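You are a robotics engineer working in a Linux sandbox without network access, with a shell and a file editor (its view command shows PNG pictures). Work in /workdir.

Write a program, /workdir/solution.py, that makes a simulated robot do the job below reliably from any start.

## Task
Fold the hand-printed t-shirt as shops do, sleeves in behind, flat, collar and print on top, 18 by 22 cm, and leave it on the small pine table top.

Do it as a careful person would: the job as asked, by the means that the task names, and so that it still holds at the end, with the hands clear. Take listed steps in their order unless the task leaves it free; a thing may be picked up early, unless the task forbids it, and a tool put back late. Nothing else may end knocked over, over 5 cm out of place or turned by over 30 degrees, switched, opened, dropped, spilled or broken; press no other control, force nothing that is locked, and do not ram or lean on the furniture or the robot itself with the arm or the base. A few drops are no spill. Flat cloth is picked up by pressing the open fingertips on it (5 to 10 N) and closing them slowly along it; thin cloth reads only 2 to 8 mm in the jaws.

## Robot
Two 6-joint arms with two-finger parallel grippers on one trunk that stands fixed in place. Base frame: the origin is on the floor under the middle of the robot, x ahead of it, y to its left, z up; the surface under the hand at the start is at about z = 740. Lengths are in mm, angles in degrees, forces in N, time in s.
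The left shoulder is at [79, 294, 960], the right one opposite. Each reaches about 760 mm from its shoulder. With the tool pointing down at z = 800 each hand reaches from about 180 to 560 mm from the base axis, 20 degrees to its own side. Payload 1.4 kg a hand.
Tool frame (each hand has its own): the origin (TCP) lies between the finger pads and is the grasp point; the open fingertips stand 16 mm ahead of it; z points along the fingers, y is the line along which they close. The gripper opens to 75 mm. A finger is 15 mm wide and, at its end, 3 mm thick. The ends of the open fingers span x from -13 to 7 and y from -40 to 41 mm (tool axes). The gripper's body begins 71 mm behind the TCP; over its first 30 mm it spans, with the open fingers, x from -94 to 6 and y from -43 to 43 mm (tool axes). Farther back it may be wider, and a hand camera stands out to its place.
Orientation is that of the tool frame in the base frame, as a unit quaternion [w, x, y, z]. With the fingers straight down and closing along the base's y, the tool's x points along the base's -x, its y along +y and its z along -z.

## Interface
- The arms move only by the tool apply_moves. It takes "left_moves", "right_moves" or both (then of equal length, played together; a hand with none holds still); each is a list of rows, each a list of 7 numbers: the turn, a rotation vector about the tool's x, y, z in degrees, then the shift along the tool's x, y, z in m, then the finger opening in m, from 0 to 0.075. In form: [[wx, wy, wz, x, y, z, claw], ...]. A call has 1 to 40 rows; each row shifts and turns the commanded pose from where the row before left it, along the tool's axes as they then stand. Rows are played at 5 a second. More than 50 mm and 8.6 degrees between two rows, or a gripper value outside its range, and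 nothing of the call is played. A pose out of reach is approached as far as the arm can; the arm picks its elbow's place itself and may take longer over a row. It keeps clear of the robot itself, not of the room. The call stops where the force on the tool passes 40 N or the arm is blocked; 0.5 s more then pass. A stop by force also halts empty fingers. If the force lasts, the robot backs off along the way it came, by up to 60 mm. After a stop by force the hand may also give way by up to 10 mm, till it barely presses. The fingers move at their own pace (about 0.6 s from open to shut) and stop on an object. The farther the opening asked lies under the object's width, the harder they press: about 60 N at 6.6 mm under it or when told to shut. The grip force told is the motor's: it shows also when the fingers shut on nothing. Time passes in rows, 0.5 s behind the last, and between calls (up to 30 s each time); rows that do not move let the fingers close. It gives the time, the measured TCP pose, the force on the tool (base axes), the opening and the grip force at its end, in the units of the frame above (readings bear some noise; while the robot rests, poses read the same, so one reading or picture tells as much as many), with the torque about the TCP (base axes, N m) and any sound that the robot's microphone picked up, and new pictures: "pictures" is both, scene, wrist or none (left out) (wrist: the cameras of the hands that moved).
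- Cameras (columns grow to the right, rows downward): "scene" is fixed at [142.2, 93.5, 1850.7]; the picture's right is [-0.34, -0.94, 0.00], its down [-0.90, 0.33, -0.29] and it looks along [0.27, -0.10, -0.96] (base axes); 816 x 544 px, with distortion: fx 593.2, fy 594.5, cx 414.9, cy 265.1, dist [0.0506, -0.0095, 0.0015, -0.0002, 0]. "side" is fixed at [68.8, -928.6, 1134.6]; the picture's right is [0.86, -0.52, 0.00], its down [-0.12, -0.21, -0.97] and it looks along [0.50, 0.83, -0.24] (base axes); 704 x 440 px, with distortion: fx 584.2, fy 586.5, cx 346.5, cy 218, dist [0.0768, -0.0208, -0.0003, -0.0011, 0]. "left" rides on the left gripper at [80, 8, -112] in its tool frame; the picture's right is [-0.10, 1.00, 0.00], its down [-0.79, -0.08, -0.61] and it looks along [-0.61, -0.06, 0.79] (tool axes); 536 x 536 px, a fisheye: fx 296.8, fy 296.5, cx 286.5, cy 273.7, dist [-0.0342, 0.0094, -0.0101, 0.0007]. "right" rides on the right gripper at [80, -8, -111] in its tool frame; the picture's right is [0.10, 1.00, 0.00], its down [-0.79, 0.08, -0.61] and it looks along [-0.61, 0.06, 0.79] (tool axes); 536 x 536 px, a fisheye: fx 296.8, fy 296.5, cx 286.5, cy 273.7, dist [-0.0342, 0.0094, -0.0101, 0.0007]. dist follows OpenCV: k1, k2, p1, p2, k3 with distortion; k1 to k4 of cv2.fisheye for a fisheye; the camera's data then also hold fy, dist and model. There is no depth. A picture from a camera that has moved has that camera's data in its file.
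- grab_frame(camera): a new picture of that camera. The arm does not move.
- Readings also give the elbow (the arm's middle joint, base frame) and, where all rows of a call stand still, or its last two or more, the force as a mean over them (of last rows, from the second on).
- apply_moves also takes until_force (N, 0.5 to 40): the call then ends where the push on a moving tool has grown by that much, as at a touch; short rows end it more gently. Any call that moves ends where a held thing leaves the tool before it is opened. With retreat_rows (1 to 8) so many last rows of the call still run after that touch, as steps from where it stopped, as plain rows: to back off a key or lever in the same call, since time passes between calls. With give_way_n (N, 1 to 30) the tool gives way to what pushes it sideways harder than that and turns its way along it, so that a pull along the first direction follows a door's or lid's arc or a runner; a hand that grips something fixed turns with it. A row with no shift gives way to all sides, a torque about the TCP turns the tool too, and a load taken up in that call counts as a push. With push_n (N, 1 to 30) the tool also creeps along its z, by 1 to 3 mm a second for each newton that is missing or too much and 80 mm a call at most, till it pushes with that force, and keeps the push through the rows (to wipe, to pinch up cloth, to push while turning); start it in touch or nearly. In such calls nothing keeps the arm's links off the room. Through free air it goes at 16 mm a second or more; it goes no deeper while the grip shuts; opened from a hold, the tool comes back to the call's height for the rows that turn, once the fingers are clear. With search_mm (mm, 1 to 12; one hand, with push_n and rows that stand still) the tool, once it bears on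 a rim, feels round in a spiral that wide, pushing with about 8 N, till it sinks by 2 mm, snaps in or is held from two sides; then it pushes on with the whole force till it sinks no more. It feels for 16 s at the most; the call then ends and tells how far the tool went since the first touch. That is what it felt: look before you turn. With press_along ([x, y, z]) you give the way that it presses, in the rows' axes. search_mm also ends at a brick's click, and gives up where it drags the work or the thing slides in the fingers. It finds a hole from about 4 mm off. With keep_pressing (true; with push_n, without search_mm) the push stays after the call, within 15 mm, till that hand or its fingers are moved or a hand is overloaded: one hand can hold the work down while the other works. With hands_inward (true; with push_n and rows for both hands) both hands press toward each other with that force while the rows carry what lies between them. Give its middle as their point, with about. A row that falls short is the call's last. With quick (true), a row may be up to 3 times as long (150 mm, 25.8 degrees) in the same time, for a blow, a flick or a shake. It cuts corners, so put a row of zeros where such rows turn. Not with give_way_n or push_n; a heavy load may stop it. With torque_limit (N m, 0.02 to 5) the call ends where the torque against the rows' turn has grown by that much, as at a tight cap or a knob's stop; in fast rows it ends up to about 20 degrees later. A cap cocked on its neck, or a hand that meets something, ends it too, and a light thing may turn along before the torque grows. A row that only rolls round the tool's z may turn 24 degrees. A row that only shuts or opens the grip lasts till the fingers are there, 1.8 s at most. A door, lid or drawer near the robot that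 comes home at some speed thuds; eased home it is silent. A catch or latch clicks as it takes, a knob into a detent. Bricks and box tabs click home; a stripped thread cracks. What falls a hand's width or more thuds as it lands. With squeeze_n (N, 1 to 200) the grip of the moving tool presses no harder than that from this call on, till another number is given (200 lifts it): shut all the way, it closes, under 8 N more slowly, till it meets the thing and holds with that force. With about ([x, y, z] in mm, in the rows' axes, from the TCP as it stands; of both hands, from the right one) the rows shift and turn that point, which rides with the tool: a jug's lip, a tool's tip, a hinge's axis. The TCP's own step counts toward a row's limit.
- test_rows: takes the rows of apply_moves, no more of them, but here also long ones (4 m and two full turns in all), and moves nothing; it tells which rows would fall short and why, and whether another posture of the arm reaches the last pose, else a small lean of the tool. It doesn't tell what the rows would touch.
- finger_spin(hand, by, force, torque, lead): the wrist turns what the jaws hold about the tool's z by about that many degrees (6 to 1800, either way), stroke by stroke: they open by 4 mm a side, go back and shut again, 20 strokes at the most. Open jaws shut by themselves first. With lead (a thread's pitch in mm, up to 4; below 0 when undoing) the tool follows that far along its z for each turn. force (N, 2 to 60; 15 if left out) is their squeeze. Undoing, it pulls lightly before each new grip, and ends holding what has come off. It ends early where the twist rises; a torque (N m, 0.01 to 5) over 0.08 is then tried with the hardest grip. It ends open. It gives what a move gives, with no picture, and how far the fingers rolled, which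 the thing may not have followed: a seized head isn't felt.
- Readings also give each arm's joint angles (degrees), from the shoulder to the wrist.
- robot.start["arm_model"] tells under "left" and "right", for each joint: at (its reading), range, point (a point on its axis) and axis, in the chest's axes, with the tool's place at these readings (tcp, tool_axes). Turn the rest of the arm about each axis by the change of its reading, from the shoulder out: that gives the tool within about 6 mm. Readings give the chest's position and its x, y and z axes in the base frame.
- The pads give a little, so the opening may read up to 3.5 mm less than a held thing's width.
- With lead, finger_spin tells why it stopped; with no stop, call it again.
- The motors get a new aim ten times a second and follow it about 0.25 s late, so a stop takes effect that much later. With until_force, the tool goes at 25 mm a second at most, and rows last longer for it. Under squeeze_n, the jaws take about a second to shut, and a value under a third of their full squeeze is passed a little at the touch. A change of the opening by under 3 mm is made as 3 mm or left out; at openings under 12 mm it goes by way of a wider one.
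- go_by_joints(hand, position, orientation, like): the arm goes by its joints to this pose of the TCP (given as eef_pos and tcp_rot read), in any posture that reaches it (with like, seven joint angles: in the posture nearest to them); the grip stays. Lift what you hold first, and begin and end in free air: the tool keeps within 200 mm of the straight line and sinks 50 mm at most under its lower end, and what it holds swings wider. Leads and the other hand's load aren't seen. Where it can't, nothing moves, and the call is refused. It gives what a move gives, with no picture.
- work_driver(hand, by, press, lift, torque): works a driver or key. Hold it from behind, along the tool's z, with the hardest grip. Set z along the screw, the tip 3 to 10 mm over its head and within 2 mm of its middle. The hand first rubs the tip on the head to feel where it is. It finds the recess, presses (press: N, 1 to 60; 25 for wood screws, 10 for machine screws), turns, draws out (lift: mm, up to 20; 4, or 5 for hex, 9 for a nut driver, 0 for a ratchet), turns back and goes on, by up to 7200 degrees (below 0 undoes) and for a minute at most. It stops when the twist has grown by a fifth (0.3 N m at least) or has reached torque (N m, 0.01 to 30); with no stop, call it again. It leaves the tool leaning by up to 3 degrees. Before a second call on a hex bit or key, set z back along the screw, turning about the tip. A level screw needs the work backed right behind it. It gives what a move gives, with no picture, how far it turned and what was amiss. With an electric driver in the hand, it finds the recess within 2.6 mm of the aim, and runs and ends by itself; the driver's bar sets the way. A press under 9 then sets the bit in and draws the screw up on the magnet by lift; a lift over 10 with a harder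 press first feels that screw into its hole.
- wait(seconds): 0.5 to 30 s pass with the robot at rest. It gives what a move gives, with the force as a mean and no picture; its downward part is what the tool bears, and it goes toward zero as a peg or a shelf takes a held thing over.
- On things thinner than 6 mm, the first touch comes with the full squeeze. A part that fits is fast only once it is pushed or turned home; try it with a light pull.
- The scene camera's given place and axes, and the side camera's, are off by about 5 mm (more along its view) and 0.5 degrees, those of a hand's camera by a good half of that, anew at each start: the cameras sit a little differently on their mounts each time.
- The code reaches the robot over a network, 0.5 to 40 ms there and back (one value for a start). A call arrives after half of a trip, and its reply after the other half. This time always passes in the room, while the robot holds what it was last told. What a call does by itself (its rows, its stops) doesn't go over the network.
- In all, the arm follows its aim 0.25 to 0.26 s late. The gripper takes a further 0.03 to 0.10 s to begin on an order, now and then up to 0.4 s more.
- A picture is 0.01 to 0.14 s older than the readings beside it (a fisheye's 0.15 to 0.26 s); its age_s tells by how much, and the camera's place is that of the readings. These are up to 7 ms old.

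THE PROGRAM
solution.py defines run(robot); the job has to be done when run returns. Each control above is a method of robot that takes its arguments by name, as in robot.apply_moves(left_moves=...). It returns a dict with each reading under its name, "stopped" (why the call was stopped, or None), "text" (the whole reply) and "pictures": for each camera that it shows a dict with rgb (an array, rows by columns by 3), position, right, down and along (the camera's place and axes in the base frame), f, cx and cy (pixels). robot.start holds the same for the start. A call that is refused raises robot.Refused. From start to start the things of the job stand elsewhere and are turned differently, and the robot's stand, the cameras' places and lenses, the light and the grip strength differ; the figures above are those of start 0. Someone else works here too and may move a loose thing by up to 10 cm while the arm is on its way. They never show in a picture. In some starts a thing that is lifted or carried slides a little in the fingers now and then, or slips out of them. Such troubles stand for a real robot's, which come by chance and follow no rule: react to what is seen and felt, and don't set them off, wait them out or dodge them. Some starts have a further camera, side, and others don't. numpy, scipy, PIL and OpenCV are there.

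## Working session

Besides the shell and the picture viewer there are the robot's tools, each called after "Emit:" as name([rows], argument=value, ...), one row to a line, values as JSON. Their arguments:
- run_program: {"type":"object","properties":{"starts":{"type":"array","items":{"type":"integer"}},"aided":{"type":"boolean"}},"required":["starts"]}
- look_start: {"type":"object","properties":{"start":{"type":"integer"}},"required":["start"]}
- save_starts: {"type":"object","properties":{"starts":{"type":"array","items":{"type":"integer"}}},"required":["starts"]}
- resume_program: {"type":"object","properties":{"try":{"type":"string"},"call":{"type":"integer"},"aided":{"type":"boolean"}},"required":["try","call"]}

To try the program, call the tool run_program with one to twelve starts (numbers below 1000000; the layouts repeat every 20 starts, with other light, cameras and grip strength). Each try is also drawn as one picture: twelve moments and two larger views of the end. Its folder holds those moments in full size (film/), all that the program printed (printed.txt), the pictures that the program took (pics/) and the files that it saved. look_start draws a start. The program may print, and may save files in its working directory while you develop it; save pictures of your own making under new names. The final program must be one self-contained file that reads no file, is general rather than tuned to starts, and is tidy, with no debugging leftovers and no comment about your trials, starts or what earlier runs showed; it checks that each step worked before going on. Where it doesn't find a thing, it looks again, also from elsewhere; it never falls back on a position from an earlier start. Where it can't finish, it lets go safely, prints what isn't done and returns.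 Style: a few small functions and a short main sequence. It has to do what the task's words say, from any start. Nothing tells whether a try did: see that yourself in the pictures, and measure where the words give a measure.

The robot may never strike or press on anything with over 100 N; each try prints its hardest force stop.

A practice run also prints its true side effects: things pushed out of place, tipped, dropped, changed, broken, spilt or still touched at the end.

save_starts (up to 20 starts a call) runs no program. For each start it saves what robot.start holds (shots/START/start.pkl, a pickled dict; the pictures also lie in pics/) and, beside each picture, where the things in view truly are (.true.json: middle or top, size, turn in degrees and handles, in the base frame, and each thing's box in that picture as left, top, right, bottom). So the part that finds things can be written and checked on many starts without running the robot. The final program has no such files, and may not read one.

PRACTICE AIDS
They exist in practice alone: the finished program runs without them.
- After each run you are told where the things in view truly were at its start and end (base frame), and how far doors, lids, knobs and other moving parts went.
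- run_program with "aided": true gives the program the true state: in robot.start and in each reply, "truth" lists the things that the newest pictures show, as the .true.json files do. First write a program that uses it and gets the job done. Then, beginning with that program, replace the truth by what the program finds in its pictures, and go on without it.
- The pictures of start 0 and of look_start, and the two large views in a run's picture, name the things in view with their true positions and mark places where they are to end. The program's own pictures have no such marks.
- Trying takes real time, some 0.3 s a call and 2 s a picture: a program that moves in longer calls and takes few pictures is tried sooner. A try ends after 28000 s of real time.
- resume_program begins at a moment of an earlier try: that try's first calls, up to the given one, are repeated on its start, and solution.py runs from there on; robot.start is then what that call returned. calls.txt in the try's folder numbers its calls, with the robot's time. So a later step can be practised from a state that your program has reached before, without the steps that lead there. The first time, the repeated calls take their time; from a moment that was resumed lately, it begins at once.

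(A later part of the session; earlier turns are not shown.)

```bash
cd /workdir; ls; ls dev; cat dev/p_head.py; cat dev/p_job.py
```

```text
dev
pics
runs
shots
solution.py
start0
a.png
b.png
build.py
dig.sh
e1.py
e2.py
e3.py
e4.py
ends.py
fin.sh
geo.py
kin.py
lg.sh
lib0.py
m0.png
m1.png
mont.py
p_dbg.py
p_head.py
p_job.py
p_move.py
p_see.py
p_slide.py
seq.py
sol.py
t1.py
t2.py
t3.py
t4.py
t5.py
t6.py
t7.py
variants.txt
views.py
wfit.py
wfit2.py
x1.py
x2.py
x2r.py
x3.py
x3r.py
"""Shop-fold a t-shirt that lies back up on the table.

Lengths are in mm and angles in degrees. Places on the shirt are (u, v): u runs
from the middle of the hem to the collar, v across it to the left.
"""
from collections import namedtuple
from contextlib import suppress

import cv2
import numpy as np
from scipy import ndimage
from scipy.optimize import least_squares
from scipy.spatial.transform import Rotation

WIDTH, LENGTH = 180.0, 220.0    # the size asked for
TABLE_Z = 740.0
HANDS = ("left", "right")
SIDE = {"left": 1, "right": -1}
TIP = np.array([-3.0, 0.0, 16.0])    # middle of the fingertips, tool axes
CAMERA_END = np.array([105.0, 0.0, -112.0])    # outer end of a hand's camera, tool axes
STAND_FRONT, STAND_TOP = 145, 890    # with room to spare
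SHOULDER = {"left": np.array([60.0, 300.0]), "right": np.array([60.0, -300.0])}
PARK = np.array([200.0, 520.0, 1000.0])
LOOKOUT = np.array([300.0, 120.0, 1040.0])
MAX_STRETCH, MAX_TILT = 490, 36
STIFFNESS = 0.7    # of an arm, N per mm
FIRST_LEEWAY = np.array([10, 10, 10, 4, 4, 4.0])    # how far a hand may be from its readings: shift, turn
LATER_LEEWAY = np.array([6, 6, 6, 1, 1, 1.0])
GRID_ORIGIN, GRID_SHAPE = np.array([50.0, -750.0]), (900, 1300)    # top view, 1 mm a pixel

SLIDE_FORCE, PINCH_FORCE = 2, 7.5
HEM_U = 30
CREASE_ALLOWANCE = ({"left": 3, "right": 8}, {"left": -7, "right": -2})
SWEEP_HEIGHT = ({"left": 10, "right": 14}, {"left": 10, "right": 22})
TOP_SWEEP = 38
LET_GO_ANGLE = {"left": 140, "right": 160}
SLACK = {"left": 14, "right": 24}
RUN_UP = {"left": 22, "right": 32}
SHOULDER_INSET, SPREAD, FOLD_ALLOWANCE, HALF_ANGLE = 12, 4, 12, 160

Pose = namedtuple("Pose", "tip rot gap")
Place = namedtuple("Place", "middle heading spots swerve lean")
Grip = namedtuple("Grip", "outer inward opening")    # the outer finger's (u, v), the way it closes, and how far


class Trouble(Exception):
    """The job cannot go on."""


class Mishap(Trouble):
    """A step went wrong, but may be tried again."""


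class Slip(Mishap):
    """The cloth has left a hand."""



# ---------------------------------------------------------------- handling the cloth

def see(arms, table=True):
    """Find the shirt with the hands aside; failing that, look again, also from above with each hand."""
    for camera in ("scene", "scene", *HANDS):
        arms.park()
        if camera in HANDS:
            arms.move({camera: Pose(LOOKOUT * [1, SIDE[camera], 1], tool(0, 15), 75)}, pictures="none")
        try:
            return Sight(arms.picture(camera), TABLE_Z + 3, table)
        except Trouble:
            print(f"The {camera} camera does not show the shirt.")
    raise Trouble("the shirt was not found")


def look(arms, shirt):
    """See where the shirt lies now, and check that it has the outline it should have."""
    stray = shirt.locate(see(arms, shirt.table))
    log_look(shirt, stray)  #DBG
    if stray > 22:
        raise Trouble("the shirt does not lie flat in the shape it should have")


def set_down(arms, shirt, pose_at, hover, force):
    """Bring both hands down on the cloth, checking their aim on the way. pose_at(hand, height) gives the way."""
    arms.move({hand: pose_at(hand, 100) for hand in HANDS})
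    arms.move({hand: pose_at(hand, hover) for hand in HANDS}, step=25, pictures="wrist")
    if shirt.sight.outdated_by(arms.picture("scene")):
        raise Mishap("the shirt has been moved")
    for hand in HANDS:
        arms.calibrate(hand, shirt.sight)
    arms.steer({hand: [pose_at(hand, 0)] for hand in HANDS})
    arms.touch(force)


def slide(arms, shirt, place):
    """Press the shut hands on the shirt near its leading edges, and slide it to a place."""
    start, middle = shirt.frame, np.array([shirt.length / 2, 0])
    turn, shift = wrapped(place.heading - start.heading), place.middle - start.world(middle)

    def spot(hand, share):
        way = start.world(middle) + share * shift + [place.swerve * np.sin(np.pi * share), 0]
        return Frame.placing(middle, way, start.heading + share * turn).world(place.spots[hand])

    def pose(hand, share, height, lead=0.0):
        yaw = turn * (share - 0.5) / 2 - 62 * SIDE[hand]
        return reaching(hand, above(spot(hand, share) + lead, height), yaw, 0, int(place.lean * share ** 2))

    log("slide", place.middle, place.heading)  #DBG
    set_down(arms, shirt, lambda hand, height: pose(hand, 0, height), 80, SLIDE_FORCE)
    off = {hand: arms.actual(hand).tip[:2] - spot(hand, 0) for hand in HANDS}
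    travel = max(np.linalg.norm(spot(hand, 1) - spot(hand, 0)) for hand in HANDS)
    shares = np.linspace(0, 1, 3 + int(travel / 14))[1:]
    for part in np.array_split(shares, 1 + len(shares) // 6) + [[1, 1]]:
        arms.press({hand: [pose(hand, share, arms.aimed(hand).tip[2] - TABLE_Z, off[hand] + arms.lag(hand)[:2])
                           for share in part] for hand in HANDS}, SLIDE_FORCE)
    shirt.frame = Frame.placing(middle, place.middle, place.heading)
    look(arms, shirt)


def pinch(arms, shirt, grips, rots, follow):
    """Pinch up the cloth with both hands; each moves inward by the share follow of half its opening meanwhile."""
    def pose(hand, height):
        grip = grips[hand]
        return Pose(above(shirt.frame.world(grip.outer + grip.inward * grip.opening / 2), height), rots[hand], grip.opening)

    def closing(hand, share):
        aim, grip = arms.aimed(hand), grips[hand]
        shift = np.r_[grip.inward @ shirt.frame.axes, 0] * grip.opening / 2 * follow * share
        return Pose(aim.tip + shift, aim.rot, grip.opening * (1 - share))

    set_down(arms, shirt, pose, 30, PINCH_FORCE)
    arms.press({hand: [arms.aimed(hand)] for hand in HANDS}, PINCH_FORCE, pictures="wrist")
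    for hand in HANDS:
        arms.calibrate(hand, shirt.sight)
        log("   miss", hand, arms.actual(hand).tip - pose(hand, 0).tip)  #DBG
        arms.level(hand, 1 + len(shirt.folded_sides) // 2)
    arms.press({hand: [closing(hand, share) for share in (0.3, 0.55, 1, 1, 1, 1)] for hand in HANDS}, PINCH_FORCE)
    log("   GAPS", [arms.read(hand).gap for hand in HANDS]); snap(arms, *HANDS)  #DBG
    if min(arms.read(hand).gap for hand in HANDS) < 1:
        raise Mishap("a hand did not catch the cloth")


def sweep(arms, strokes, heights, yaws):
    """Stroke with shut fingers from one place to another, low over the cloth, which unrolls a curled edge."""
    def pose(hand, share, rise=0.0):
        start, end = strokes[hand]
        return reaching(hand, above(start + share * (end - start), heights[hand] + rise), yaws[hand], 0)

    arms.rise(max(heights.values()) + 50)
    arms.follow({hand: [pose(hand, 0, rise) for rise in (55, 30, 30)] for hand in HANDS})
    for way in ([(0, 10), (0, 10)], [(0, 0), (0, 0)], [(0.15, 0), (0.3, 0)], [(0.45, 0), (0.6, 0)], [(0.8, 0), (1, 0), (1, 0)]):
        arms.steer({hand: [pose(hand, *point) for point in way] for hand in HANDS})
        log("   sweepz", np.array([arms.actual(hand).tip[2] - TABLE_Z for hand in HANDS]))  #DBG
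    snap(arms, *HANDS)  #DBG
    # Backing off takes the pull off a cuff that a finger may have got into.
    back = {hand: 1 - 20 / np.linalg.norm(end - start) for hand, (start, end) in strokes.items()}
    arms.steer({hand: [pose(hand, back[hand], rise) for rise in (10, 35)] for hand in HANDS})


def fold_side(arms, shirt, side):
    """Lay one side with its sleeve over the back: the left hand takes the hem, the right one the cuff."""
    frame, mirror = shirt.frame, np.array([1, side])
    up_the_sleeve = -unit(76)
    grips = {"left": Grip([HEM_U, shirt.half - 5] * mirror, [0, -1] * mirror, 30),
             "right": Grip((shirt.cuff + [6, 0] + 14 * up_the_sleeve) * mirror, up_the_sleeve * mirror, 40)}
    reach = {"left": shirt.half, "right": shirt.cuff[1]}
    yaws, rots = {}, {}
    for hand, grip in grips.items():
        yaws[hand], rots[hand] = pinching(hand, frame.world(grip.outer + grip.inward * grip.opening / 2),
                                          heading_of(grip.inward @ frame.axes))
    pinch(arms, shirt, grips, rots, 1)
    held = {hand: (grip.outer + grip.inward * grip.opening) * mirror for hand, grip in grips.items()}
    crease = {hand: np.clip(WIDTH - shirt.edge(held[hand][0], -side), 80, 100) if shirt.folded_sides else WIDTH / 2
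              for hand in HANDS}
    crease = {hand: crease[hand] + CREASE_ALLOWANCE[len(shirt.folded_sides)][hand] for hand in HANDS}
    pushed = {hand: side * frame.local(arms.actual(hand).tip[:2])[1] - held[hand][1] for hand in HANDS}
    log("   crease", np.array(list(crease.values())), "pushed", np.array(list(pushed.values())))  #DBG

    def place(hand, v, du=0):
        return frame.world([held[hand][0] + du, side * (v + pushed[hand])])

    def arc(hand, share):
        angle = share * LET_GO_ANGLE[hand]
        radius = held[hand][1] - crease[hand] - SLACK[hand] * max(0, (angle - 90) / 60)
        across, up = unit(angle)
        height = radius * up + (16 * up ** 0.5 if angle < 90 else 8 + 8 * up ** 3)
        return reaching(hand, above(place(hand, crease[hand] + radius * across), height), yaws[hand], 0)

    arms.follow({hand: [arc(hand, share) for share in [*np.linspace(0, 1, 14)[1:], 1, 1]] for hand in HANDS})
    arms.follow({hand: [arms.aimed(hand)._replace(gap=65)] * 3 for hand in HANDS})
    snap(arms, *HANDS)  #DBG
    now = {hand: side * frame.local(arms.actual(hand).tip[:2])[1] - pushed[hand] for hand in HANDS}
    strokes = {hand: (place(hand, now[hand] + RUN_UP[hand], 8), place(hand, 2 * crease[hand] - reach[hand] + 12, 8))
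               for hand in HANDS}
    sweep(arms, strokes, SWEEP_HEIGHT[len(shirt.folded_sides)], yaws)
    shirt.folded_sides.append(side)
    look(arms, shirt)


def fold_in_half(arms, shirt):
    """Lift the strip by its shoulders, which draws the hem within reach, and lay the chest over onto the hem."""
    frame, shoulder = shirt.frame, shirt.length - 30
    across = {hand: -SIDE[hand] * (shirt.edge(shoulder - 20, -SIDE[hand]) - SHOULDER_INSET) for hand in HANDS}
    inward = {hand: frame.heading + 90 * SIDE[hand] for hand in HANDS}
    rots = {hand: tool(inward[hand], 20, inward[hand]) for hand in HANDS}
    pinch(arms, shirt, {hand: Grip(np.array([shoulder, across[hand]]), np.array([-1, 0]), 40) for hand in HANDS}, rots, 0.5)

    def carry(way):
        arms.follow({hand: [Pose(above(frame.world([u, across[hand] - SIDE[hand] * SPREAD + aside]), height), rots[hand], 0)
                            for u, aside, height in way] for hand in HANDS}, step=25)

    taken = np.mean([frame.local(arms.actual(hand).tip[:2])[0] for hand in HANDS])
    top = taken + frame.world([taken, 0])[0] - 275
    carry([(taken + (top - taken) * share ** 2 - 30 * np.sin(np.pi * share), 0, 230 * share)
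           for share in [*np.linspace(0, 1, 9)[1:], 1, 1]])
    snap(arms, "side")  #DBG
    hem, aside = shirt.dragged_hem(arms.picture("scene"))
    log("   hem", frame.world([hem, aside]), aside)  #DBG
    aside -= np.mean(list(across.values()))
    crease, radius = hem + LENGTH + FOLD_ALLOWANCE, shoulder - 40 - LENGTH
    carry([(crease + (radius - (angle - 90) / 6) * unit(angle)[0], aside, 15 + (radius - 7) * unit(angle)[1])
           for angle in [*np.linspace(90, HALF_ANGLE, 8), HALF_ANGLE, HALF_ANGLE]])
    snap(arms, "side")  #DBG
    arms.follow({hand: [arms.aimed(hand)._replace(gap=65)] * 3 for hand in HANDS})
    snap(arms, "side", *HANDS)  #DBG
    strokes = {hand: [frame.world([hem + u, 0.7 * across[hand] + aside]) for u in (150, 10)] for hand in HANDS}
    sweep(arms, strokes, dict.fromkeys(HANDS, TOP_SWEEP), dict.fromkeys(HANDS, frame.heading + 180))


def check_packet(arms, shirt):
    """Measure the folded shirt."""
    width, length, blue = (sight := see(arms, shirt.table)).packet()
    log("PACKET", width, length, blue); save_view(sight, shirt, "end"); snap(arms, "side", "scene")  #DBG
    print(f"The folded shirt measures {width:.0f} by {length:.0f} mm.")
    if blue < 1000:
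        raise Trouble("the print is not on top")
    if abs(width - WIDTH) > 25 or abs(length - LENGTH) > 25:
        raise Trouble("the folded shirt is not of the size asked for")


def let_go(arms):
    """Open the hands and lift them off the cloth."""
    arms.rise(6, gap=50)
    arms.rise(115)


def work_at(arms, shirt, place, fold, *args):
    """Bring the shirt to a place and make a fold there, starting over after a mishap."""
    for _ in range(4):
        try:
            off = np.linalg.norm(shirt.frame.world([shirt.length / 2, 0]) - place.middle)
            if off > 20 or abs(wrapped(shirt.frame.heading - place.heading)) > 6:
                slide(arms, shirt, place)
            return fold(arms, shirt, *args)
        except Mishap as mishap:
            print(f"Trying again: {mishap}.")
            log("MISHAP", mishap); snap(arms, *HANDS)  #DBG
            let_go(arms)
            look(arms, shirt)
    raise Trouble("a fold failed time after time")


def work_places(shirt):
    """Where the shirt has to lie for each fold, so that both hands reach."""
    x, y = shirt.frame.world([shirt.length / 2, 0])
    top, half, front = shirt.length, shirt.half, shirt.table_front
    return (Place([max(np.clip(x, 465, 490), front + 242), np.clip(y, -130, -50)], -70,
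                  {"left": [50, half - 26], "right": [top - 106, 16 - half]}, 0, 0),
            Place([max(335, front + 80), -115], -91, {"left": [25, -55], "right": [top - 56, -55]}, 0, 0),
            Place([max(250, front + 10) + top / 2, 25], -170, {"left": [125, 62], "right": [top - 56, -58]},
                  max(0, front - 235), 28))


def run(robot):
    arms = Arms(robot)
    try:
        shirt = Shirt(see(arms))
        vary(shirt)  #DBG
        first, second, last = work_places(shirt)
        work_at(arms, shirt, first, fold_side, -1)
        work_at(arms, shirt, second, fold_side, 1)
        work_at(arms, shirt, last, fold_in_half)
        check_packet(arms, shirt)
    except (Trouble, robot.Refused) as trouble:
        print(f"Not done: {trouble}.")
        log("TROUBLE", trouble); snap(arms, "side", "scene")  #DBG
        with suppress(Trouble, robot.Refused):
            let_go(arms)
            arms.park()
    except Exception:  #DBG
        import traceback; log("CRASH", traceback.format_exc())  #DBG
```

```bash
cd /workdir; cat dev/p_move.py; cat dev/p_dbg.py; cat dev/build.py; cat dev/variants.txt
```

```text
# ---------------------------------------------------------------- moving

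def heading_of(direction):
    return np.degrees(np.arctan2(direction[1], direction[0]))


def above(xy, height):
    return np.array([xy[0], xy[1], TABLE_Z + height])


def tool(yaw, tilt=0.0, towards=0.0):
    """Fingers down and closing across the heading yaw, their ends swung out by tilt towards a heading."""
    swing = Rotation.from_rotvec(tilt * np.r_[unit(towards - 90), 0], degrees=True)
    return swing * Rotation.from_euler("yz", [180, yaw], degrees=True)


def stretch(hand, tip, rot):
    """How far the arm's two long links must span for this pose."""
    wrist = tip - rot.apply(TIP + [44, 0, 166])
    out, along = wrist[:2] - SHOULDER[hand], rot.apply([0, 0, 1])
    last = np.array([along[:2] @ out / np.linalg.norm(out), along[2]])
    return np.linalg.norm([np.linalg.norm(out) - 20, wrist[2] - 960] - 74 * last / np.linalg.norm(last))


def reaching(hand, tip, yaw, gap, least_tilt=0):
    """The most upright pose with this yaw that reaches a point."""
    for tilt in range(least_tilt, MAX_TILT + 1):
        rot = tool(yaw, tilt, heading_of(tip[:2] - SHOULDER[hand]))
        if stretch(hand, tip, rot) < MAX_STRETCH:
            break
    return Pose(tip, rot, gap)


def pinching(hand, xy, closing):
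    """The yaw, and the most upright turn with both fingertips at one height, to close along a heading at a place."""
    outward = heading_of(xy - SHOULDER[hand])
    yaw = outward + (closing - outward) % 180 - 90
    for tilt in range(MAX_TILT + 1):
        if stretch(hand, above(xy, 0), tool(yaw, tilt, yaw)) < MAX_STRETCH + 10:
            return yaw, tool(yaw, tilt, yaw)
    raise Mishap("the cloth is out of reach")


def within_reach(hand, pose):
    """A pose, drawn towards the shoulder as far as the arm's reach demands."""
    back = np.r_[-unit(heading_of(pose.tip[:2] - SHOULDER[hand])), 0]
    return pose._replace(tip=pose.tip + back * max(0, stretch(hand, pose.tip, pose.rot) - MAX_STRETCH))


def near_stand(tcp):
    """Whether the hand's camera would be close to the plate that the arms stand on."""
    x, _, z = tcp.tip + tcp.rot.apply(CAMERA_END)
    return x < STAND_FRONT and z < STAND_TOP


def rows_between(start, end, count):
    """Rows of apply_moves that lead straight from one TCP pose to another."""
    turn = (start.rot.inv() * end.rot).as_rotvec() / count
    step = (end.tip - start.tip) / count / 1000
    return [[*np.degrees(turn), *(start.rot * Rotation.from_rotvec(k * turn)).inv().apply(step), end.gap / 1000]
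            for k in range(count)]


class Arms:
    """Moves the fingertips to poses in the room, allowing for what the readings are off by."""

    def __init__(self, robot):
        self.robot, self.reply = robot, robot.start
        self.aim = {hand: self.read(hand) for hand in HANDS}
        self.error = {hand: np.zeros(6) for hand in HANDS}
        self.leeway = {hand: FIRST_LEEWAY for hand in HANDS}
        self.offsets = {hand: [] for hand in HANDS}
        for hand in HANDS:
            self.find_fingertips(hand)

    def read(self, hand):
        """The TCP as the readings give it."""
        w, *xyz = self.reply[hand + "_tcp_rot"]
        gap = float(np.clip(self.reply[hand + "_finger_gap"], 0, 75))
        return Pose(np.array(self.reply[hand + "_eef_pos"], float), Rotation.from_quat([*xyz, w]), gap)

    def fingertips(self, hand):
        return TIP + np.median(self.offsets[hand] or [np.zeros(3)], axis=0)

    def in_room(self, hand, tcp):
        shift, turn = self.error[hand][:3], Rotation.from_rotvec(self.error[hand][3:], degrees=True)
        return Pose(tcp.tip + tcp.rot.apply(self.fingertips(hand)) + shift, turn * tcp.rot, tcp.gap)

    def in_readings(self, hand, pose):
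        rot = Rotation.from_rotvec(-self.error[hand][3:], degrees=True) * pose.rot
        return Pose(pose.tip - self.error[hand][:3] - rot.apply(self.fingertips(hand)), rot, pose.gap)

    def actual(self, hand):
        return self.in_room(hand, self.read(hand))

    def aimed(self, hand):
        return self.in_room(hand, self.aim[hand])

    def lag(self, hand):
        """How far the fingertips are short of their aim."""
        return self.aimed(hand).tip - self.actual(hand).tip

    def follow(self, paths, step=45, **options):
        """Lead each hand through its list of poses; the lists are of one length."""
        rows = {hand: [] for hand in paths}
        for poses in zip(*paths.values()):
            ends = {hand: self.in_readings(hand, pose) for hand, pose in zip(paths, poses)}
            if any(near_stand(end) for end in ends.values()):
                raise Trouble("a hand would come too near the robot's stand")
            count = 1 + int(max(max(np.linalg.norm(end.tip - self.aim[hand].tip) / step,
                                    np.degrees((self.aim[hand].rot.inv() * end.rot).magnitude()) / 8)
                                for hand, end in ends.items()))
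            for hand, end in ends.items():
                rows[hand] += rows_between(self.aim[hand], end, count)
                self.aim[hand] = end
        if "pictures" in options:
            for hand in paths:
                rows[hand] += rows_between(self.aim[hand], self.aim[hand], 2)
        for first in range(0, len(rows[hand]), 40):
            moves = {hand + "_moves": np.array(rows[hand][first:first + 40]).tolist() for hand in paths}
            self.reply = self.robot.apply_moves(**moves, **options)
            log_call(self, paths, options)  #DBG
            stopped = self.reply["stopped"]
            if stopped or "short" in self.reply["text"]:
                self.aim.update({hand: self.read(hand)._replace(gap=self.aim[hand].gap) for hand in paths})
            if stopped:
                raise (Slip if "left the tool" in stopped else Mishap)(stopped)

    def move(self, poses, **options):
        self.follow({hand: [pose] for hand, pose in poses.items()}, **options)

    def steer(self, paths):
        """Follow paths, leading each hand by as much as it lags now."""
        self.follow({hand: [pose._replace(tip=pose.tip + self.lag(hand)) for pose in poses]
                     for hand, poses in paths.items()}, step=25)

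    def press(self, paths, force, **options):
        """Follow paths while the fingertips bear on the table."""
        down = np.mean([self.aim[hand].rot.inv().apply([0, 0, -1]) for hand in paths], axis=0)
        self.follow(paths, push_n=force, press_along=(down / np.linalg.norm(down)).tolist(), **options)
        for hand in paths:
            aim, along = self.aim[hand], self.aim[hand].rot.apply(down)
            crept = (self.read(hand).tip[2] - force / STIFFNESS - aim.tip[2]) / along[2]
            self.aim[hand] = aim._replace(tip=aim.tip + crept * along)

    def touch(self, force):
        """Let both hands sink till they bear on the cloth."""
        for _ in range(8):
            before = {hand: self.read(hand).tip[2] for hand in HANDS}
            self.press({hand: [self.aimed(hand)] * 3 for hand in HANDS}, force)
            if all(before[hand] - self.read(hand).tip[2] < 1.5 and self.actual(hand).tip[2] < TABLE_Z + 18
                   and self.reply[hand + "_wrist_force"][2] > 0.4 * force for hand in HANDS):
                return
        raise Mishap("the hands did not come to bear on the table")

    def level(self, hand, height):
        """Take it that the fingertips are now at this height over the table."""
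        self.error[hand][2] += TABLE_Z + height - self.actual(hand).tip[2]

    def find_fingertips(self, hand):
        tcp = self.read(hand)
        offset = fingertip_offset(self.reply["pictures"][hand], tcp.tip, tcp.rot, tcp.gap) if tcp.gap > 25 else None
        if offset is not None:
            self.offsets[hand].append(offset)

    def calibrate(self, hand, sight):
        """Find from the hand's newest picture where it truly is."""
        self.find_fingertips(hand)
        camera, tcp = self.reply["pictures"][hand], self.read(hand)
        pivot = tcp.tip + tcp.rot.apply(self.fingertips(hand))
        error, agreeing = match_outline(camera, pivot, sight, self.error[hand], self.leeway[hand])
        log("calibrate", hand, error, agreeing)  #DBG
        if agreeing:
            self.error[hand], self.leeway[hand] = error, LATER_LEEWAY

    def rise(self, height, gap=None):
        """Lift both hands straight up to at least this height over the table."""
        poses = {}
        for hand in HANDS:
            aim, tip = self.aimed(hand), self.actual(hand).tip
            pose = Pose(above(tip, max(height, tip[2] - TABLE_Z)), aim.rot, aim.gap if gap is None else gap)
            poses[hand] = within_reach(hand, pose)
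        self.move(poses, step=25)

    def park(self):
        """Take the hands out of the scene camera's view of the table, the nearer one first."""
        self.rise(115)
        waiting = sorted(HANDS, key=lambda hand: self.read(hand).tip[0])
        for hand in waiting * 2:
            rest = Pose(PARK * [1, SIDE[hand], 1], tool(50 * SIDE[hand]), self.aim[hand].gap)
            if hand in waiting:
                try:
                    self.reply = self.robot.go_by_joints(hand=hand, position=rest.tip.tolist(),
                                                         orientation=np.roll(rest.rot.as_quat(), 1).tolist())
                except self.robot.Refused:
                    log("park refused", hand)  #DBG
                    continue
                self.aim[hand] = rest
                waiting.remove(hand)
        if waiting:
            raise Trouble("the hands cannot be taken aside")

    def picture(self, camera):
        return self.robot.grab_frame(camera=camera)["pictures"][camera]


import time as _time
np.set_printoptions(precision=1, suppress=True, linewidth=220)
_T0 = _time.time()
_N = [0]
def log(*a):
    with open("log.txt", "a") as f:
        print(*[round(x, 1) if isinstance(x, float) else x for x in a], file=f)
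def log_call(arms, paths, options):
    r = arms.reply; _N[0] += 1
    log("[%d] t=%.1f real=%.0f %s stop=%s" % (_N[0], r["time"], _time.time() - _T0, {k: v for k, v in options.items() if k != 'press_along'}, r["stopped"]))
    if 'short' in r['text']: log('   TEXT', [l for l in r['text'].splitlines() if 'short' in l])
    for h in paths:
        a, c = arms.actual(h), arms.aimed(h)
        log("     ", h[0], "tip", a.tip, "off", a.tip - c.tip, np.degrees((a.rot * c.rot.inv()).as_rotvec()), "F", r[h + "_wrist_force"], "gap", r[h + "_finger_gap"])
def snap(arms, *cams):
    for c in cams:
        try: r = arms.robot.grab_frame(camera=c)
        except Exception: continue
        for t in r.get("truth") or []:
            if "shirt" in t["name"] and c == "scene": log("   truth", {k: v for k, v in t.items() if k not in ("name", "box")})
LAYOUTS = @LAYOUTS@
def layout(shirt):
    d = [np.linalg.norm(shirt.frame.origin - l[:2]) + 4 * abs(shirt.frame.heading - l[2]) for l in LAYOUTS]
    return int(np.argmin(d))

def log_look(shirt, stray):
    us = (20, 120, 220, 320, 400)
    try: e = [round(shirt.edge(u, -1) + (shirt.edge(u, 1) if 1 in shirt.folded_sides else 0)) for u in us] if shirt.folded_sides else ""
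    except Exception: e = "?"
    save_view(shirt.sight, shirt, "%d_%d" % (len(shirt.folded_sides), round(abs(shirt.frame.heading + 70) / 20)) if shirt.frame.heading > -130 else "turned")
    log("look", shirt.frame.origin, shirt.frame.heading, "stray", stray, e)
def vary(shirt):
    k = layout(shirt); log("layout", k, VARIANTS.get(k)); globals().update(VARIANTS.get(k, {}))
VARIANTS = @VARIANTS@

def save_view(sight, shirt, tag):
    F = shirt.frame if tag != "end" else Frame.placing([225, 0], sight.points.mean(axis=0), shirt.frame.heading + 180)
    uv = np.moveaxis(np.mgrid[480:-30:-1, 290:-290:-1], 0, -1)
    p = (F.world(uv) - GRID_ORIGIN).astype(np.float32)
    cv2.imwrite("view_%s.png" % tag, cv2.remap(sight.rgb[..., ::-1].copy(), p[..., 1], p[..., 0], cv2.INTER_LINEAR))
import sys; sys.path.insert(0,'/workdir/dev')
import geo, numpy as np
D='/workdir/dev/'
final='final' in sys.argv
job=[a for a in sys.argv[1:] if a!='final'] or ['p_job']
s=''.join(open(D+n+'.py').read() for n in ['p_head','p_see','p_move']+job)
if final:
    s=''.join(l for l in s.splitlines(True) if '#DBG' not in l)
else:
    L=[]
    for i in range(20):
        h,d,e=geo.frame(geo.truth(i)[1]); L.append([round(float(h[0])),round(float(h[1])),round(float(np.degrees(np.arctan2(d[1],d[0]))),1)])
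    s+=open(D+'p_dbg.py').read().replace('@LAYOUTS@',str(L)).replace('@VARIANTS@',open(D+'variants.txt').read())
open('/workdir/solution.py','w').write(s); open(D+'sol.py','w').write(s); compile(s,'s','exec')
{2: {'SWEEP_HEIGHT': ({'left': 8, 'right': 11}, {'left': 8, 'right': 18}), 'SPREAD': 4, 'TOP_SWEEP': 34}, 8: {'SWEEP_HEIGHT': ({'left': 11, 'right': 15}, {'left': 11, 'right': 22}), 'SPREAD': 9, 'TOP_SWEEP': 34}, 9: {'SWEEP_HEIGHT': ({'left': 14, 'right': 19}, {'left': 14, 'right': 26}), 'SPREAD': 4, 'TOP_SWEEP': 40}, 19: {'SWEEP_HEIGHT': ({'left': 8, 'right': 15}, {'left': 8, 'right': 26}), 'SPREAD': 9, 'TOP_SWEEP': 40}, 14: {'SWEEP_HEIGHT': ({'left': 11, 'right': 19}, {'left': 11, 'right': 18}), 'SPREAD': 4, 'TOP_SWEEP': 34}, 15: {'SWEEP_HEIGHT': ({'left': 14, 'right': 11}, {'left': 14, 'right': 22}), 'SPREAD': 9, 'TOP_SWEEP': 34}, 17: {'SWEEP_HEIGHT': ({'left': 8, 'right': 19}, {'left': 8, 'right': 22}), 'SPREAD': 4, 'TOP_SWEEP': 40}, 11: {'SWEEP_HEIGHT': ({'left': 11, 'right': 11}, {'left': 11, 'right': 26}), 'SPREAD': 9, 'TOP_SWEEP': 40}, 12: {'SWEEP_HEIGHT': ({'left': 14, 'right': 15}, {'left': 14, 'right': 18}), 'SPREAD': 4, 'TOP_SWEEP': 34}, 13: {'SWEEP_HEIGHT': ({'left': 8, 'right': 11}, {'left': 8, 'right': 18}), 'SPREAD': 9, 'TOP_SWEEP': 34}, 16: {'SWEEP_HEIGHT': ({'left': 11, 'right': 15}, {'left': 11, 'right': 22}), 'SPREAD': 4, 'TOP_SWEEP': 40}, 18: {'SWEEP_HEIGHT': ({'left': 14, 'right': 19}, {'left': 14, 'right': 26}), 'SPREAD': 9, 'TOP_SWEEP': 40}}
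```

```bash
cd /workdir; cat dev/p_see.py
```

```text
# ---------------------------------------------------------------- seeing

def project(camera, points):
    """Pixels of base-frame points."""
    axes = np.array([camera["right"], camera["down"], camera["along"]])
    x, y, z = np.moveaxis((points - camera["position"]) @ axes.T, -1, 0)
    k = camera["dist"]
    if camera["model"] == "fisheye":
        r = np.hypot(x, y) + 1e-9
        t = np.arctan2(r, z)
        scale = t * np.polyval([k[3], k[2], k[1], k[0], 1], t * t) / r
        a, b = x * scale, y * scale
    else:
        x, y = x / z, y / z
        r2 = x * x + y * y
        scale = np.polyval([k[4], k[1], k[0], 1], r2)
        a = x * scale + 2 * k[2] * x * y + k[3] * (r2 + 2 * x * x)
        b = y * scale + 2 * k[3] * x * y + k[2] * (r2 + 2 * y * y)
    return np.stack([camera["f"] * a + camera["cx"], camera["fy"] * b + camera["cy"]], -1)


def fisheye_rays(camera, pixels):
    """Base-frame directions of a hand camera's pixels."""
    a = (pixels[:, 0] - camera["cx"]) / camera["f"]
    b = (pixels[:, 1] - camera["cy"]) / camera["fy"]
    k, bent = camera["dist"], np.hypot(a, b) + 1e-9
    t = bent
    for _ in range(8):
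        t = bent / np.polyval([k[3], k[2], k[1], k[0], 1], t * t)
    local = np.stack([np.sin(t) * a / bent, np.sin(t) * b / bent, np.cos(t)], -1)
    return local @ np.array([camera["right"], camera["down"], camera["along"]])


def top_view(camera, z):
    """The picture laid onto the level plane at height z; black where it shows nothing."""
    x, y = np.indices(GRID_SHAPE) + GRID_ORIGIN[:, None, None]
    pixels = project(camera, np.dstack([x, y, np.full(GRID_SHAPE, z)])).astype(np.float32)
    return cv2.remap(np.ascontiguousarray(camera["rgb"]), pixels[..., 0], pixels[..., 1], cv2.INTER_LINEAR)


def paleness(rgb):
    """Blue over red, which is low on wood and high on the cloth, and the red itself."""
    rgb = cv2.GaussianBlur(rgb.astype(np.float32), (0, 0), 1.0)
    return (rgb[..., 2] + 2) / (rgb[..., 0] + 2), rgb[..., 0]


def split_level(values):
    """The paleness that parts wood from cloth."""
    return cv2.threshold(np.clip(values * 200, 0, 255).astype(np.uint8), 0, 255, cv2.THRESH_OTSU)[0] / 200


def disc(radius):
    return cv2.getStructuringElement(cv2.MORPH_ELLIPSE, (2 * radius + 1, 2 * radius + 1))


def grown(mask, radius):
    """A mask widened by radius, or narrowed where that is below 0."""
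    change = cv2.dilate if radius > 0 else cv2.erode
    return change(mask.astype(np.uint8), disc(abs(radius))) > 0


def signed_distance(mask):
    """Distance from a mask's outline, above 0 inside it."""
    inside, outside = (cv2.distanceTransform(m.astype(np.uint8), cv2.DIST_L2, cv2.DIST_MASK_PRECISE)
                       for m in (mask, ~mask))
    return cv2.GaussianBlur(np.where(mask, inside - 0.5, 0.5 - outside).astype(float), (0, 0), 1.0)


def sample(grid, points):
    """Values of a top-view array at base-frame points."""
    return ndimage.map_coordinates(grid, (points[:, :2] - GRID_ORIGIN).T, order=1, mode="nearest")


class Sight:
    """The shirt as a camera shows it: the pale patch that wood surrounds, on the table top if that is known."""

    def __init__(self, camera, z, table=True):
        self.z, self.rgb = z, top_view(camera, z)
        pale, red = paleness(self.rgb)
        shown = grown(self.rgb.any(axis=2), -3)
        lit = shown & (red > 0.5 * np.percentile(red[shown], 90))
        self.level = split_level(pale[lit])
        self.wood = lit & table & (pale < self.level)
        labels, _ = ndimage.label(grown(grown(lit & table & (pale >= self.level), -4), 4))
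        best, self.mask = 0, None
        for label in np.nonzero(np.bincount(labels.ravel())[1:] > 8000)[0] + 1:
            patch = ndimage.binary_fill_holes(labels == label)
            share = self.wood[grown(patch, 12) & ~grown(patch, 6) & table].mean()
            if share > 0.6 and share ** 4 * patch.sum() > best:
                best, self.mask = share ** 4 * patch.sum(), patch
        if self.mask is None:
            raise Trouble("the shirt is not in view")
        self.points = np.argwhere(self.mask) + GRID_ORIGIN
        self.depth = signed_distance(self.mask)
        self.clear = grown(grown(self.wood | self.mask, 5), -12)
        self.outline = np.argwhere(self.mask & ~grown(self.mask, -1) & self.clear) + GRID_ORIGIN

    def table(self):
        """The table top that the shirt lies on, as a mask, and the x of its near edge."""
        green = cv2.GaussianBlur(self.rgb[..., 1], (0, 0), 3)
        ring = self.wood & grown(self.mask, 30)
        top = grown(self.mask, 8) | (self.wood & (green > 0.75 * np.median(green[ring])))
        labels, _ = ndimage.label(grown(grown(top, -6), 6))
        top = labels == np.bincount(labels[self.mask]).argmax()
        columns = top[:, self.mask.any(axis=0)]
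        near, far = np.median(columns.argmax(axis=0)), len(top) - np.percentile(columns[::-1].argmax(axis=0), 25)
        top[:], top[int(near) + 3:int(far) - 3] = False, True
        return top, near + GRID_ORIGIN[0]

    def outdated_by(self, camera):
        """Whether a newer picture shows wood where the cloth was."""
        pale, red = paleness(top_view(camera, self.z))
        band = (self.depth > 7) & (self.depth < 14)
        bare = band & (pale < self.level) & (red > 0.6 * np.median(red[self.wood]))
        log("bare", round(100 * bare.sum() / band.sum(), 1))  #DBG
        return bare.sum() > 0.08 * band.sum()

    def packet(self):
        """The short and the long side of the patch's bounding rectangle, and the area of print on it."""
        sides = cv2.minAreaRect(self.points.astype(np.float32))[1]
        pale, _ = paleness(self.rgb)
        blue = pale > 1.3 * np.median(pale[self.mask])
        return *sorted(sides), int((blue & self.mask).sum())


def unit(angle):
    return np.array([np.cos(np.radians(angle)), np.sin(np.radians(angle))])


def wrapped(angle):
    return (angle + 180) % 360 - 180


class Frame:
    """Where the shirt lies: the middle of its hem and the heading from there to the collar."""

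    def __init__(self, origin, heading):
        self.origin, self.heading = np.array(origin, float), heading
        self.axes = np.array([unit(heading), unit(heading + 90)])

    def world(self, uv):
        return self.origin + np.asarray(uv) @ self.axes

    def local(self, xy):
        return (np.asarray(xy) - self.origin) @ self.axes.T

    @classmethod
    def placing(cls, uv, xy, heading):
        """The frame with this heading that puts the shirt's point uv at xy."""
        return cls(np.asarray(xy) - cls((0, 0), heading).world(uv), heading)


def open_shirt_frame(sight):
    """The frame of a shirt that lies open: its line of symmetry, towards the wider end."""
    middle = sight.points.mean(axis=0)

    def mirror_misses(x):
        frame = Frame(middle + x[1] * unit(x[0] + 90), x[0])
        return sample(sight.depth, frame.world(frame.local(sight.outline[::4]) * [1, -1]))

    heading = min(np.arange(0, 180, 3.0), key=lambda a: np.abs(mirror_misses([a, 0])).mean())
    heading, aside = least_squares(mirror_misses, [heading, 0], loss="soft_l1").x
    middle += aside * unit(heading + 90)
    u, v = Frame(middle, heading).local(sight.points).T
    if u[np.abs(v).argmax()] < 0:
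        heading, u = heading + 180, -u
    return Frame(middle + np.percentile(u, 0.2) * unit(heading), wrapped(heading))


class Shirt:
    """The measures of the open shirt and its table, taken once, and its frame as last seen."""

    def __init__(self, sight):
        self.frame = open_shirt_frame(sight)
        points = self.frame.local(sight.points)
        u, v = points[:, 0], np.abs(points[:, 1])
        self.length = u.max()
        self.half = np.percentile(v[u < 0.4 * self.length], 99.5)
        self.cuff = np.array([u[v > v.max() - 3].mean(), v.max()])
        self.pattern = Frame((200, -100), 0)
        flat = np.zeros(GRID_SHAPE, np.uint8)
        for side in (1, -1):
            flat[tuple(np.round(self.pattern.world(points * [1, side]) - GRID_ORIGIN).astype(int).T)] = 1
        self.depth = signed_distance(grown(grown(flat, 2), -2))
        self.sight, self.folded_sides = sight, []
        self.table, self.table_front = sight.table()

    def inside(self, uv, crease):
        """How far points lie inside the outline, with the folded sides creased that far from the middle."""
        depth = sample(self.depth, self.pattern.world(uv))
        for side in self.folded_sides:
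            depth = np.minimum(depth, crease - side * uv[:, 1])
        return depth

    def locate(self, sight):
        """Fit the frame to a new sight; gives how far its outline strays from the expected one."""
        def misses(x):
            return self.inside(Frame(x[:2], x[2]).local(sight.outline[::3]), x[3])

        grid = np.argwhere(np.ones((100, 120))) * 5.0 - [20, 300]
        middle = grid[self.inside(grid, WIDTH / 2) > 0].mean(axis=0)
        guesses = [Frame.placing(middle, sight.points.mean(axis=0), self.frame.heading + turn) for turn in (0, -25, 25)]
        best = min((least_squares(misses, [*guess.origin, guess.heading, WIDTH / 2], loss="soft_l1", f_scale=2)
                    for guess in guesses), key=lambda fit: fit.cost)
        self.sight, self.frame = sight, Frame(best.x[:2], best.x[2])
        return np.percentile(np.abs(best.fun), 95)

    def edge(self, u, side):
        """How far from the middle the cloth reaches to one side, at this distance from the hem."""
        points = self.frame.local(self.sight.points)
        return np.percentile(side * points[np.abs(points[:, 0] - u) < 8, 1], 99.5)

    def dragged_hem(self, camera):
        """The (u, v) of the hem's middle after the folded strip was dragged towards its collar."""
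        uv = np.moveaxis(np.mgrid[-10:330, -200:200], 0, -1)
        pale = sample(paleness(top_view(camera, self.sight.z))[0], self.frame.world(uv.reshape(-1, 2)))
        cloth = grown(grown(pale.reshape(uv.shape[:2]) > self.sight.level, -6), 6)
        wide = np.nonzero(cloth[:-50].sum(axis=1) > WIDTH / 2)[0]
        if len(wide) == 0:
            raise Trouble("the hem is not in view")
        band = slice(wide[0] + 15, wide[0] + 45)
        return np.array([uv[wide[0], 0, 0], np.median(uv[band, :, 1][cloth[band]])])


def cloth_edges(camera):
    """Pixels where cloth meets wood in a hand's picture, and their steps towards the cloth."""
    pale, red = paleness(camera["rgb"])
    lit = grown(red > 0.4 * np.percentile(red, 90), -3)
    cloth = pale > split_level(pale[lit])
    slope = np.dstack(np.gradient(cv2.GaussianBlur(pale, (0, 0), 1.2))[::-1])
    steep = np.linalg.norm(slope, axis=2)
    edge = cloth & ~grown(cloth, -1) & lit & (steep > 0.03)
    inward = slope[edge] / steep[edge][:, None]
    return (np.argwhere(edge)[:, ::-1] - 0.5 * inward)[::2], inward[::2]


def match_outline(camera, pivot, sight, guess, leeway):
    """Shift and turn (about pivot) a hand's camera until the cloth's edges lie on the sight's outline.

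    Gives these six numbers and how many edge pixels agree with them.
    """
    pixels, inward = cloth_edges(camera)
    rays, inner = fisheye_rays(camera, pixels), fisheye_rays(camera, pixels + inward)

    def hits(x, directions):
        turn = Rotation.from_rotvec(x[3:], degrees=True)
        eye, directions = pivot + x[:3] + turn.apply(camera["position"] - pivot), turn.apply(directions)
        return eye + directions * ((sight.z - eye[2]) / np.minimum(directions[:, 2:], -0.02))

    x = np.array(guess, float)
    for gate in (30, 15, 8, 4, 4):
        on, within = hits(x, rays), hits(x, inner)
        pixel = np.maximum(np.linalg.norm(within - on, axis=1), 0.6)
        miss = sample(sight.depth, on) / pixel
        use = (sample(sight.depth, within) / pixel - miss > 0.4) & (np.abs(miss) < gate) & (pixel < 4)
        use &= sample(sight.clear.astype(np.float32), on) > 0.5
        if use.sum() < 30:
            return np.array(guess, float), 0

        def misses(y):
            edge = sample(sight.depth, hits(y, rays[use])) / pixel[use]
            return np.r_[0.25 * edge / (1 + (4 * edge / gate) ** 2) ** 0.25, (y - guess) / leeway]

        x = least_squares(misses, x, max_nfev=20).x
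    return x, int(use.sum())


def fingertip_offset(camera, tcp, rot, gap):
    """How far from their nominal place (tool axes) the hand's camera shows the fingertips."""
    red, found = cv2.GaussianBlur(camera["rgb"][..., 0].astype(np.float32), (0, 0), 0.7), []
    for side in (1, -1):
        nominal = np.array([5.0, side * (gap / 2 + 2), TIP[2]])
        column, row = np.round(project(camera, tcp + rot.apply(nominal))).astype(int) - 28
        window = red[row:row + 56, column:column + 56]
        low, high = np.percentile(window, 3), np.percentile(window[:10], 20)
        dark = np.argwhere(window < low + 0.35 * (high - low))
        if high < 2 * low or dark[:, 0].min() == 0:
            return None
        end = dark[dark[:, 0] < dark[:, 0].min() + 3]
        pixel = np.array([[column + end[:, 1].mean(), row + end[:, 0].min()]])
        ray, eye = rot.inv().apply(fisheye_rays(camera, pixel)[0]), rot.inv().apply(camera["position"] - tcp)
        found.append(eye + ray * (TIP[2] - eye[2]) / ray[2] - nominal)
    return np.mean(found, axis=0) if np.linalg.norm(found[0] - found[1]) < 4 else None
```

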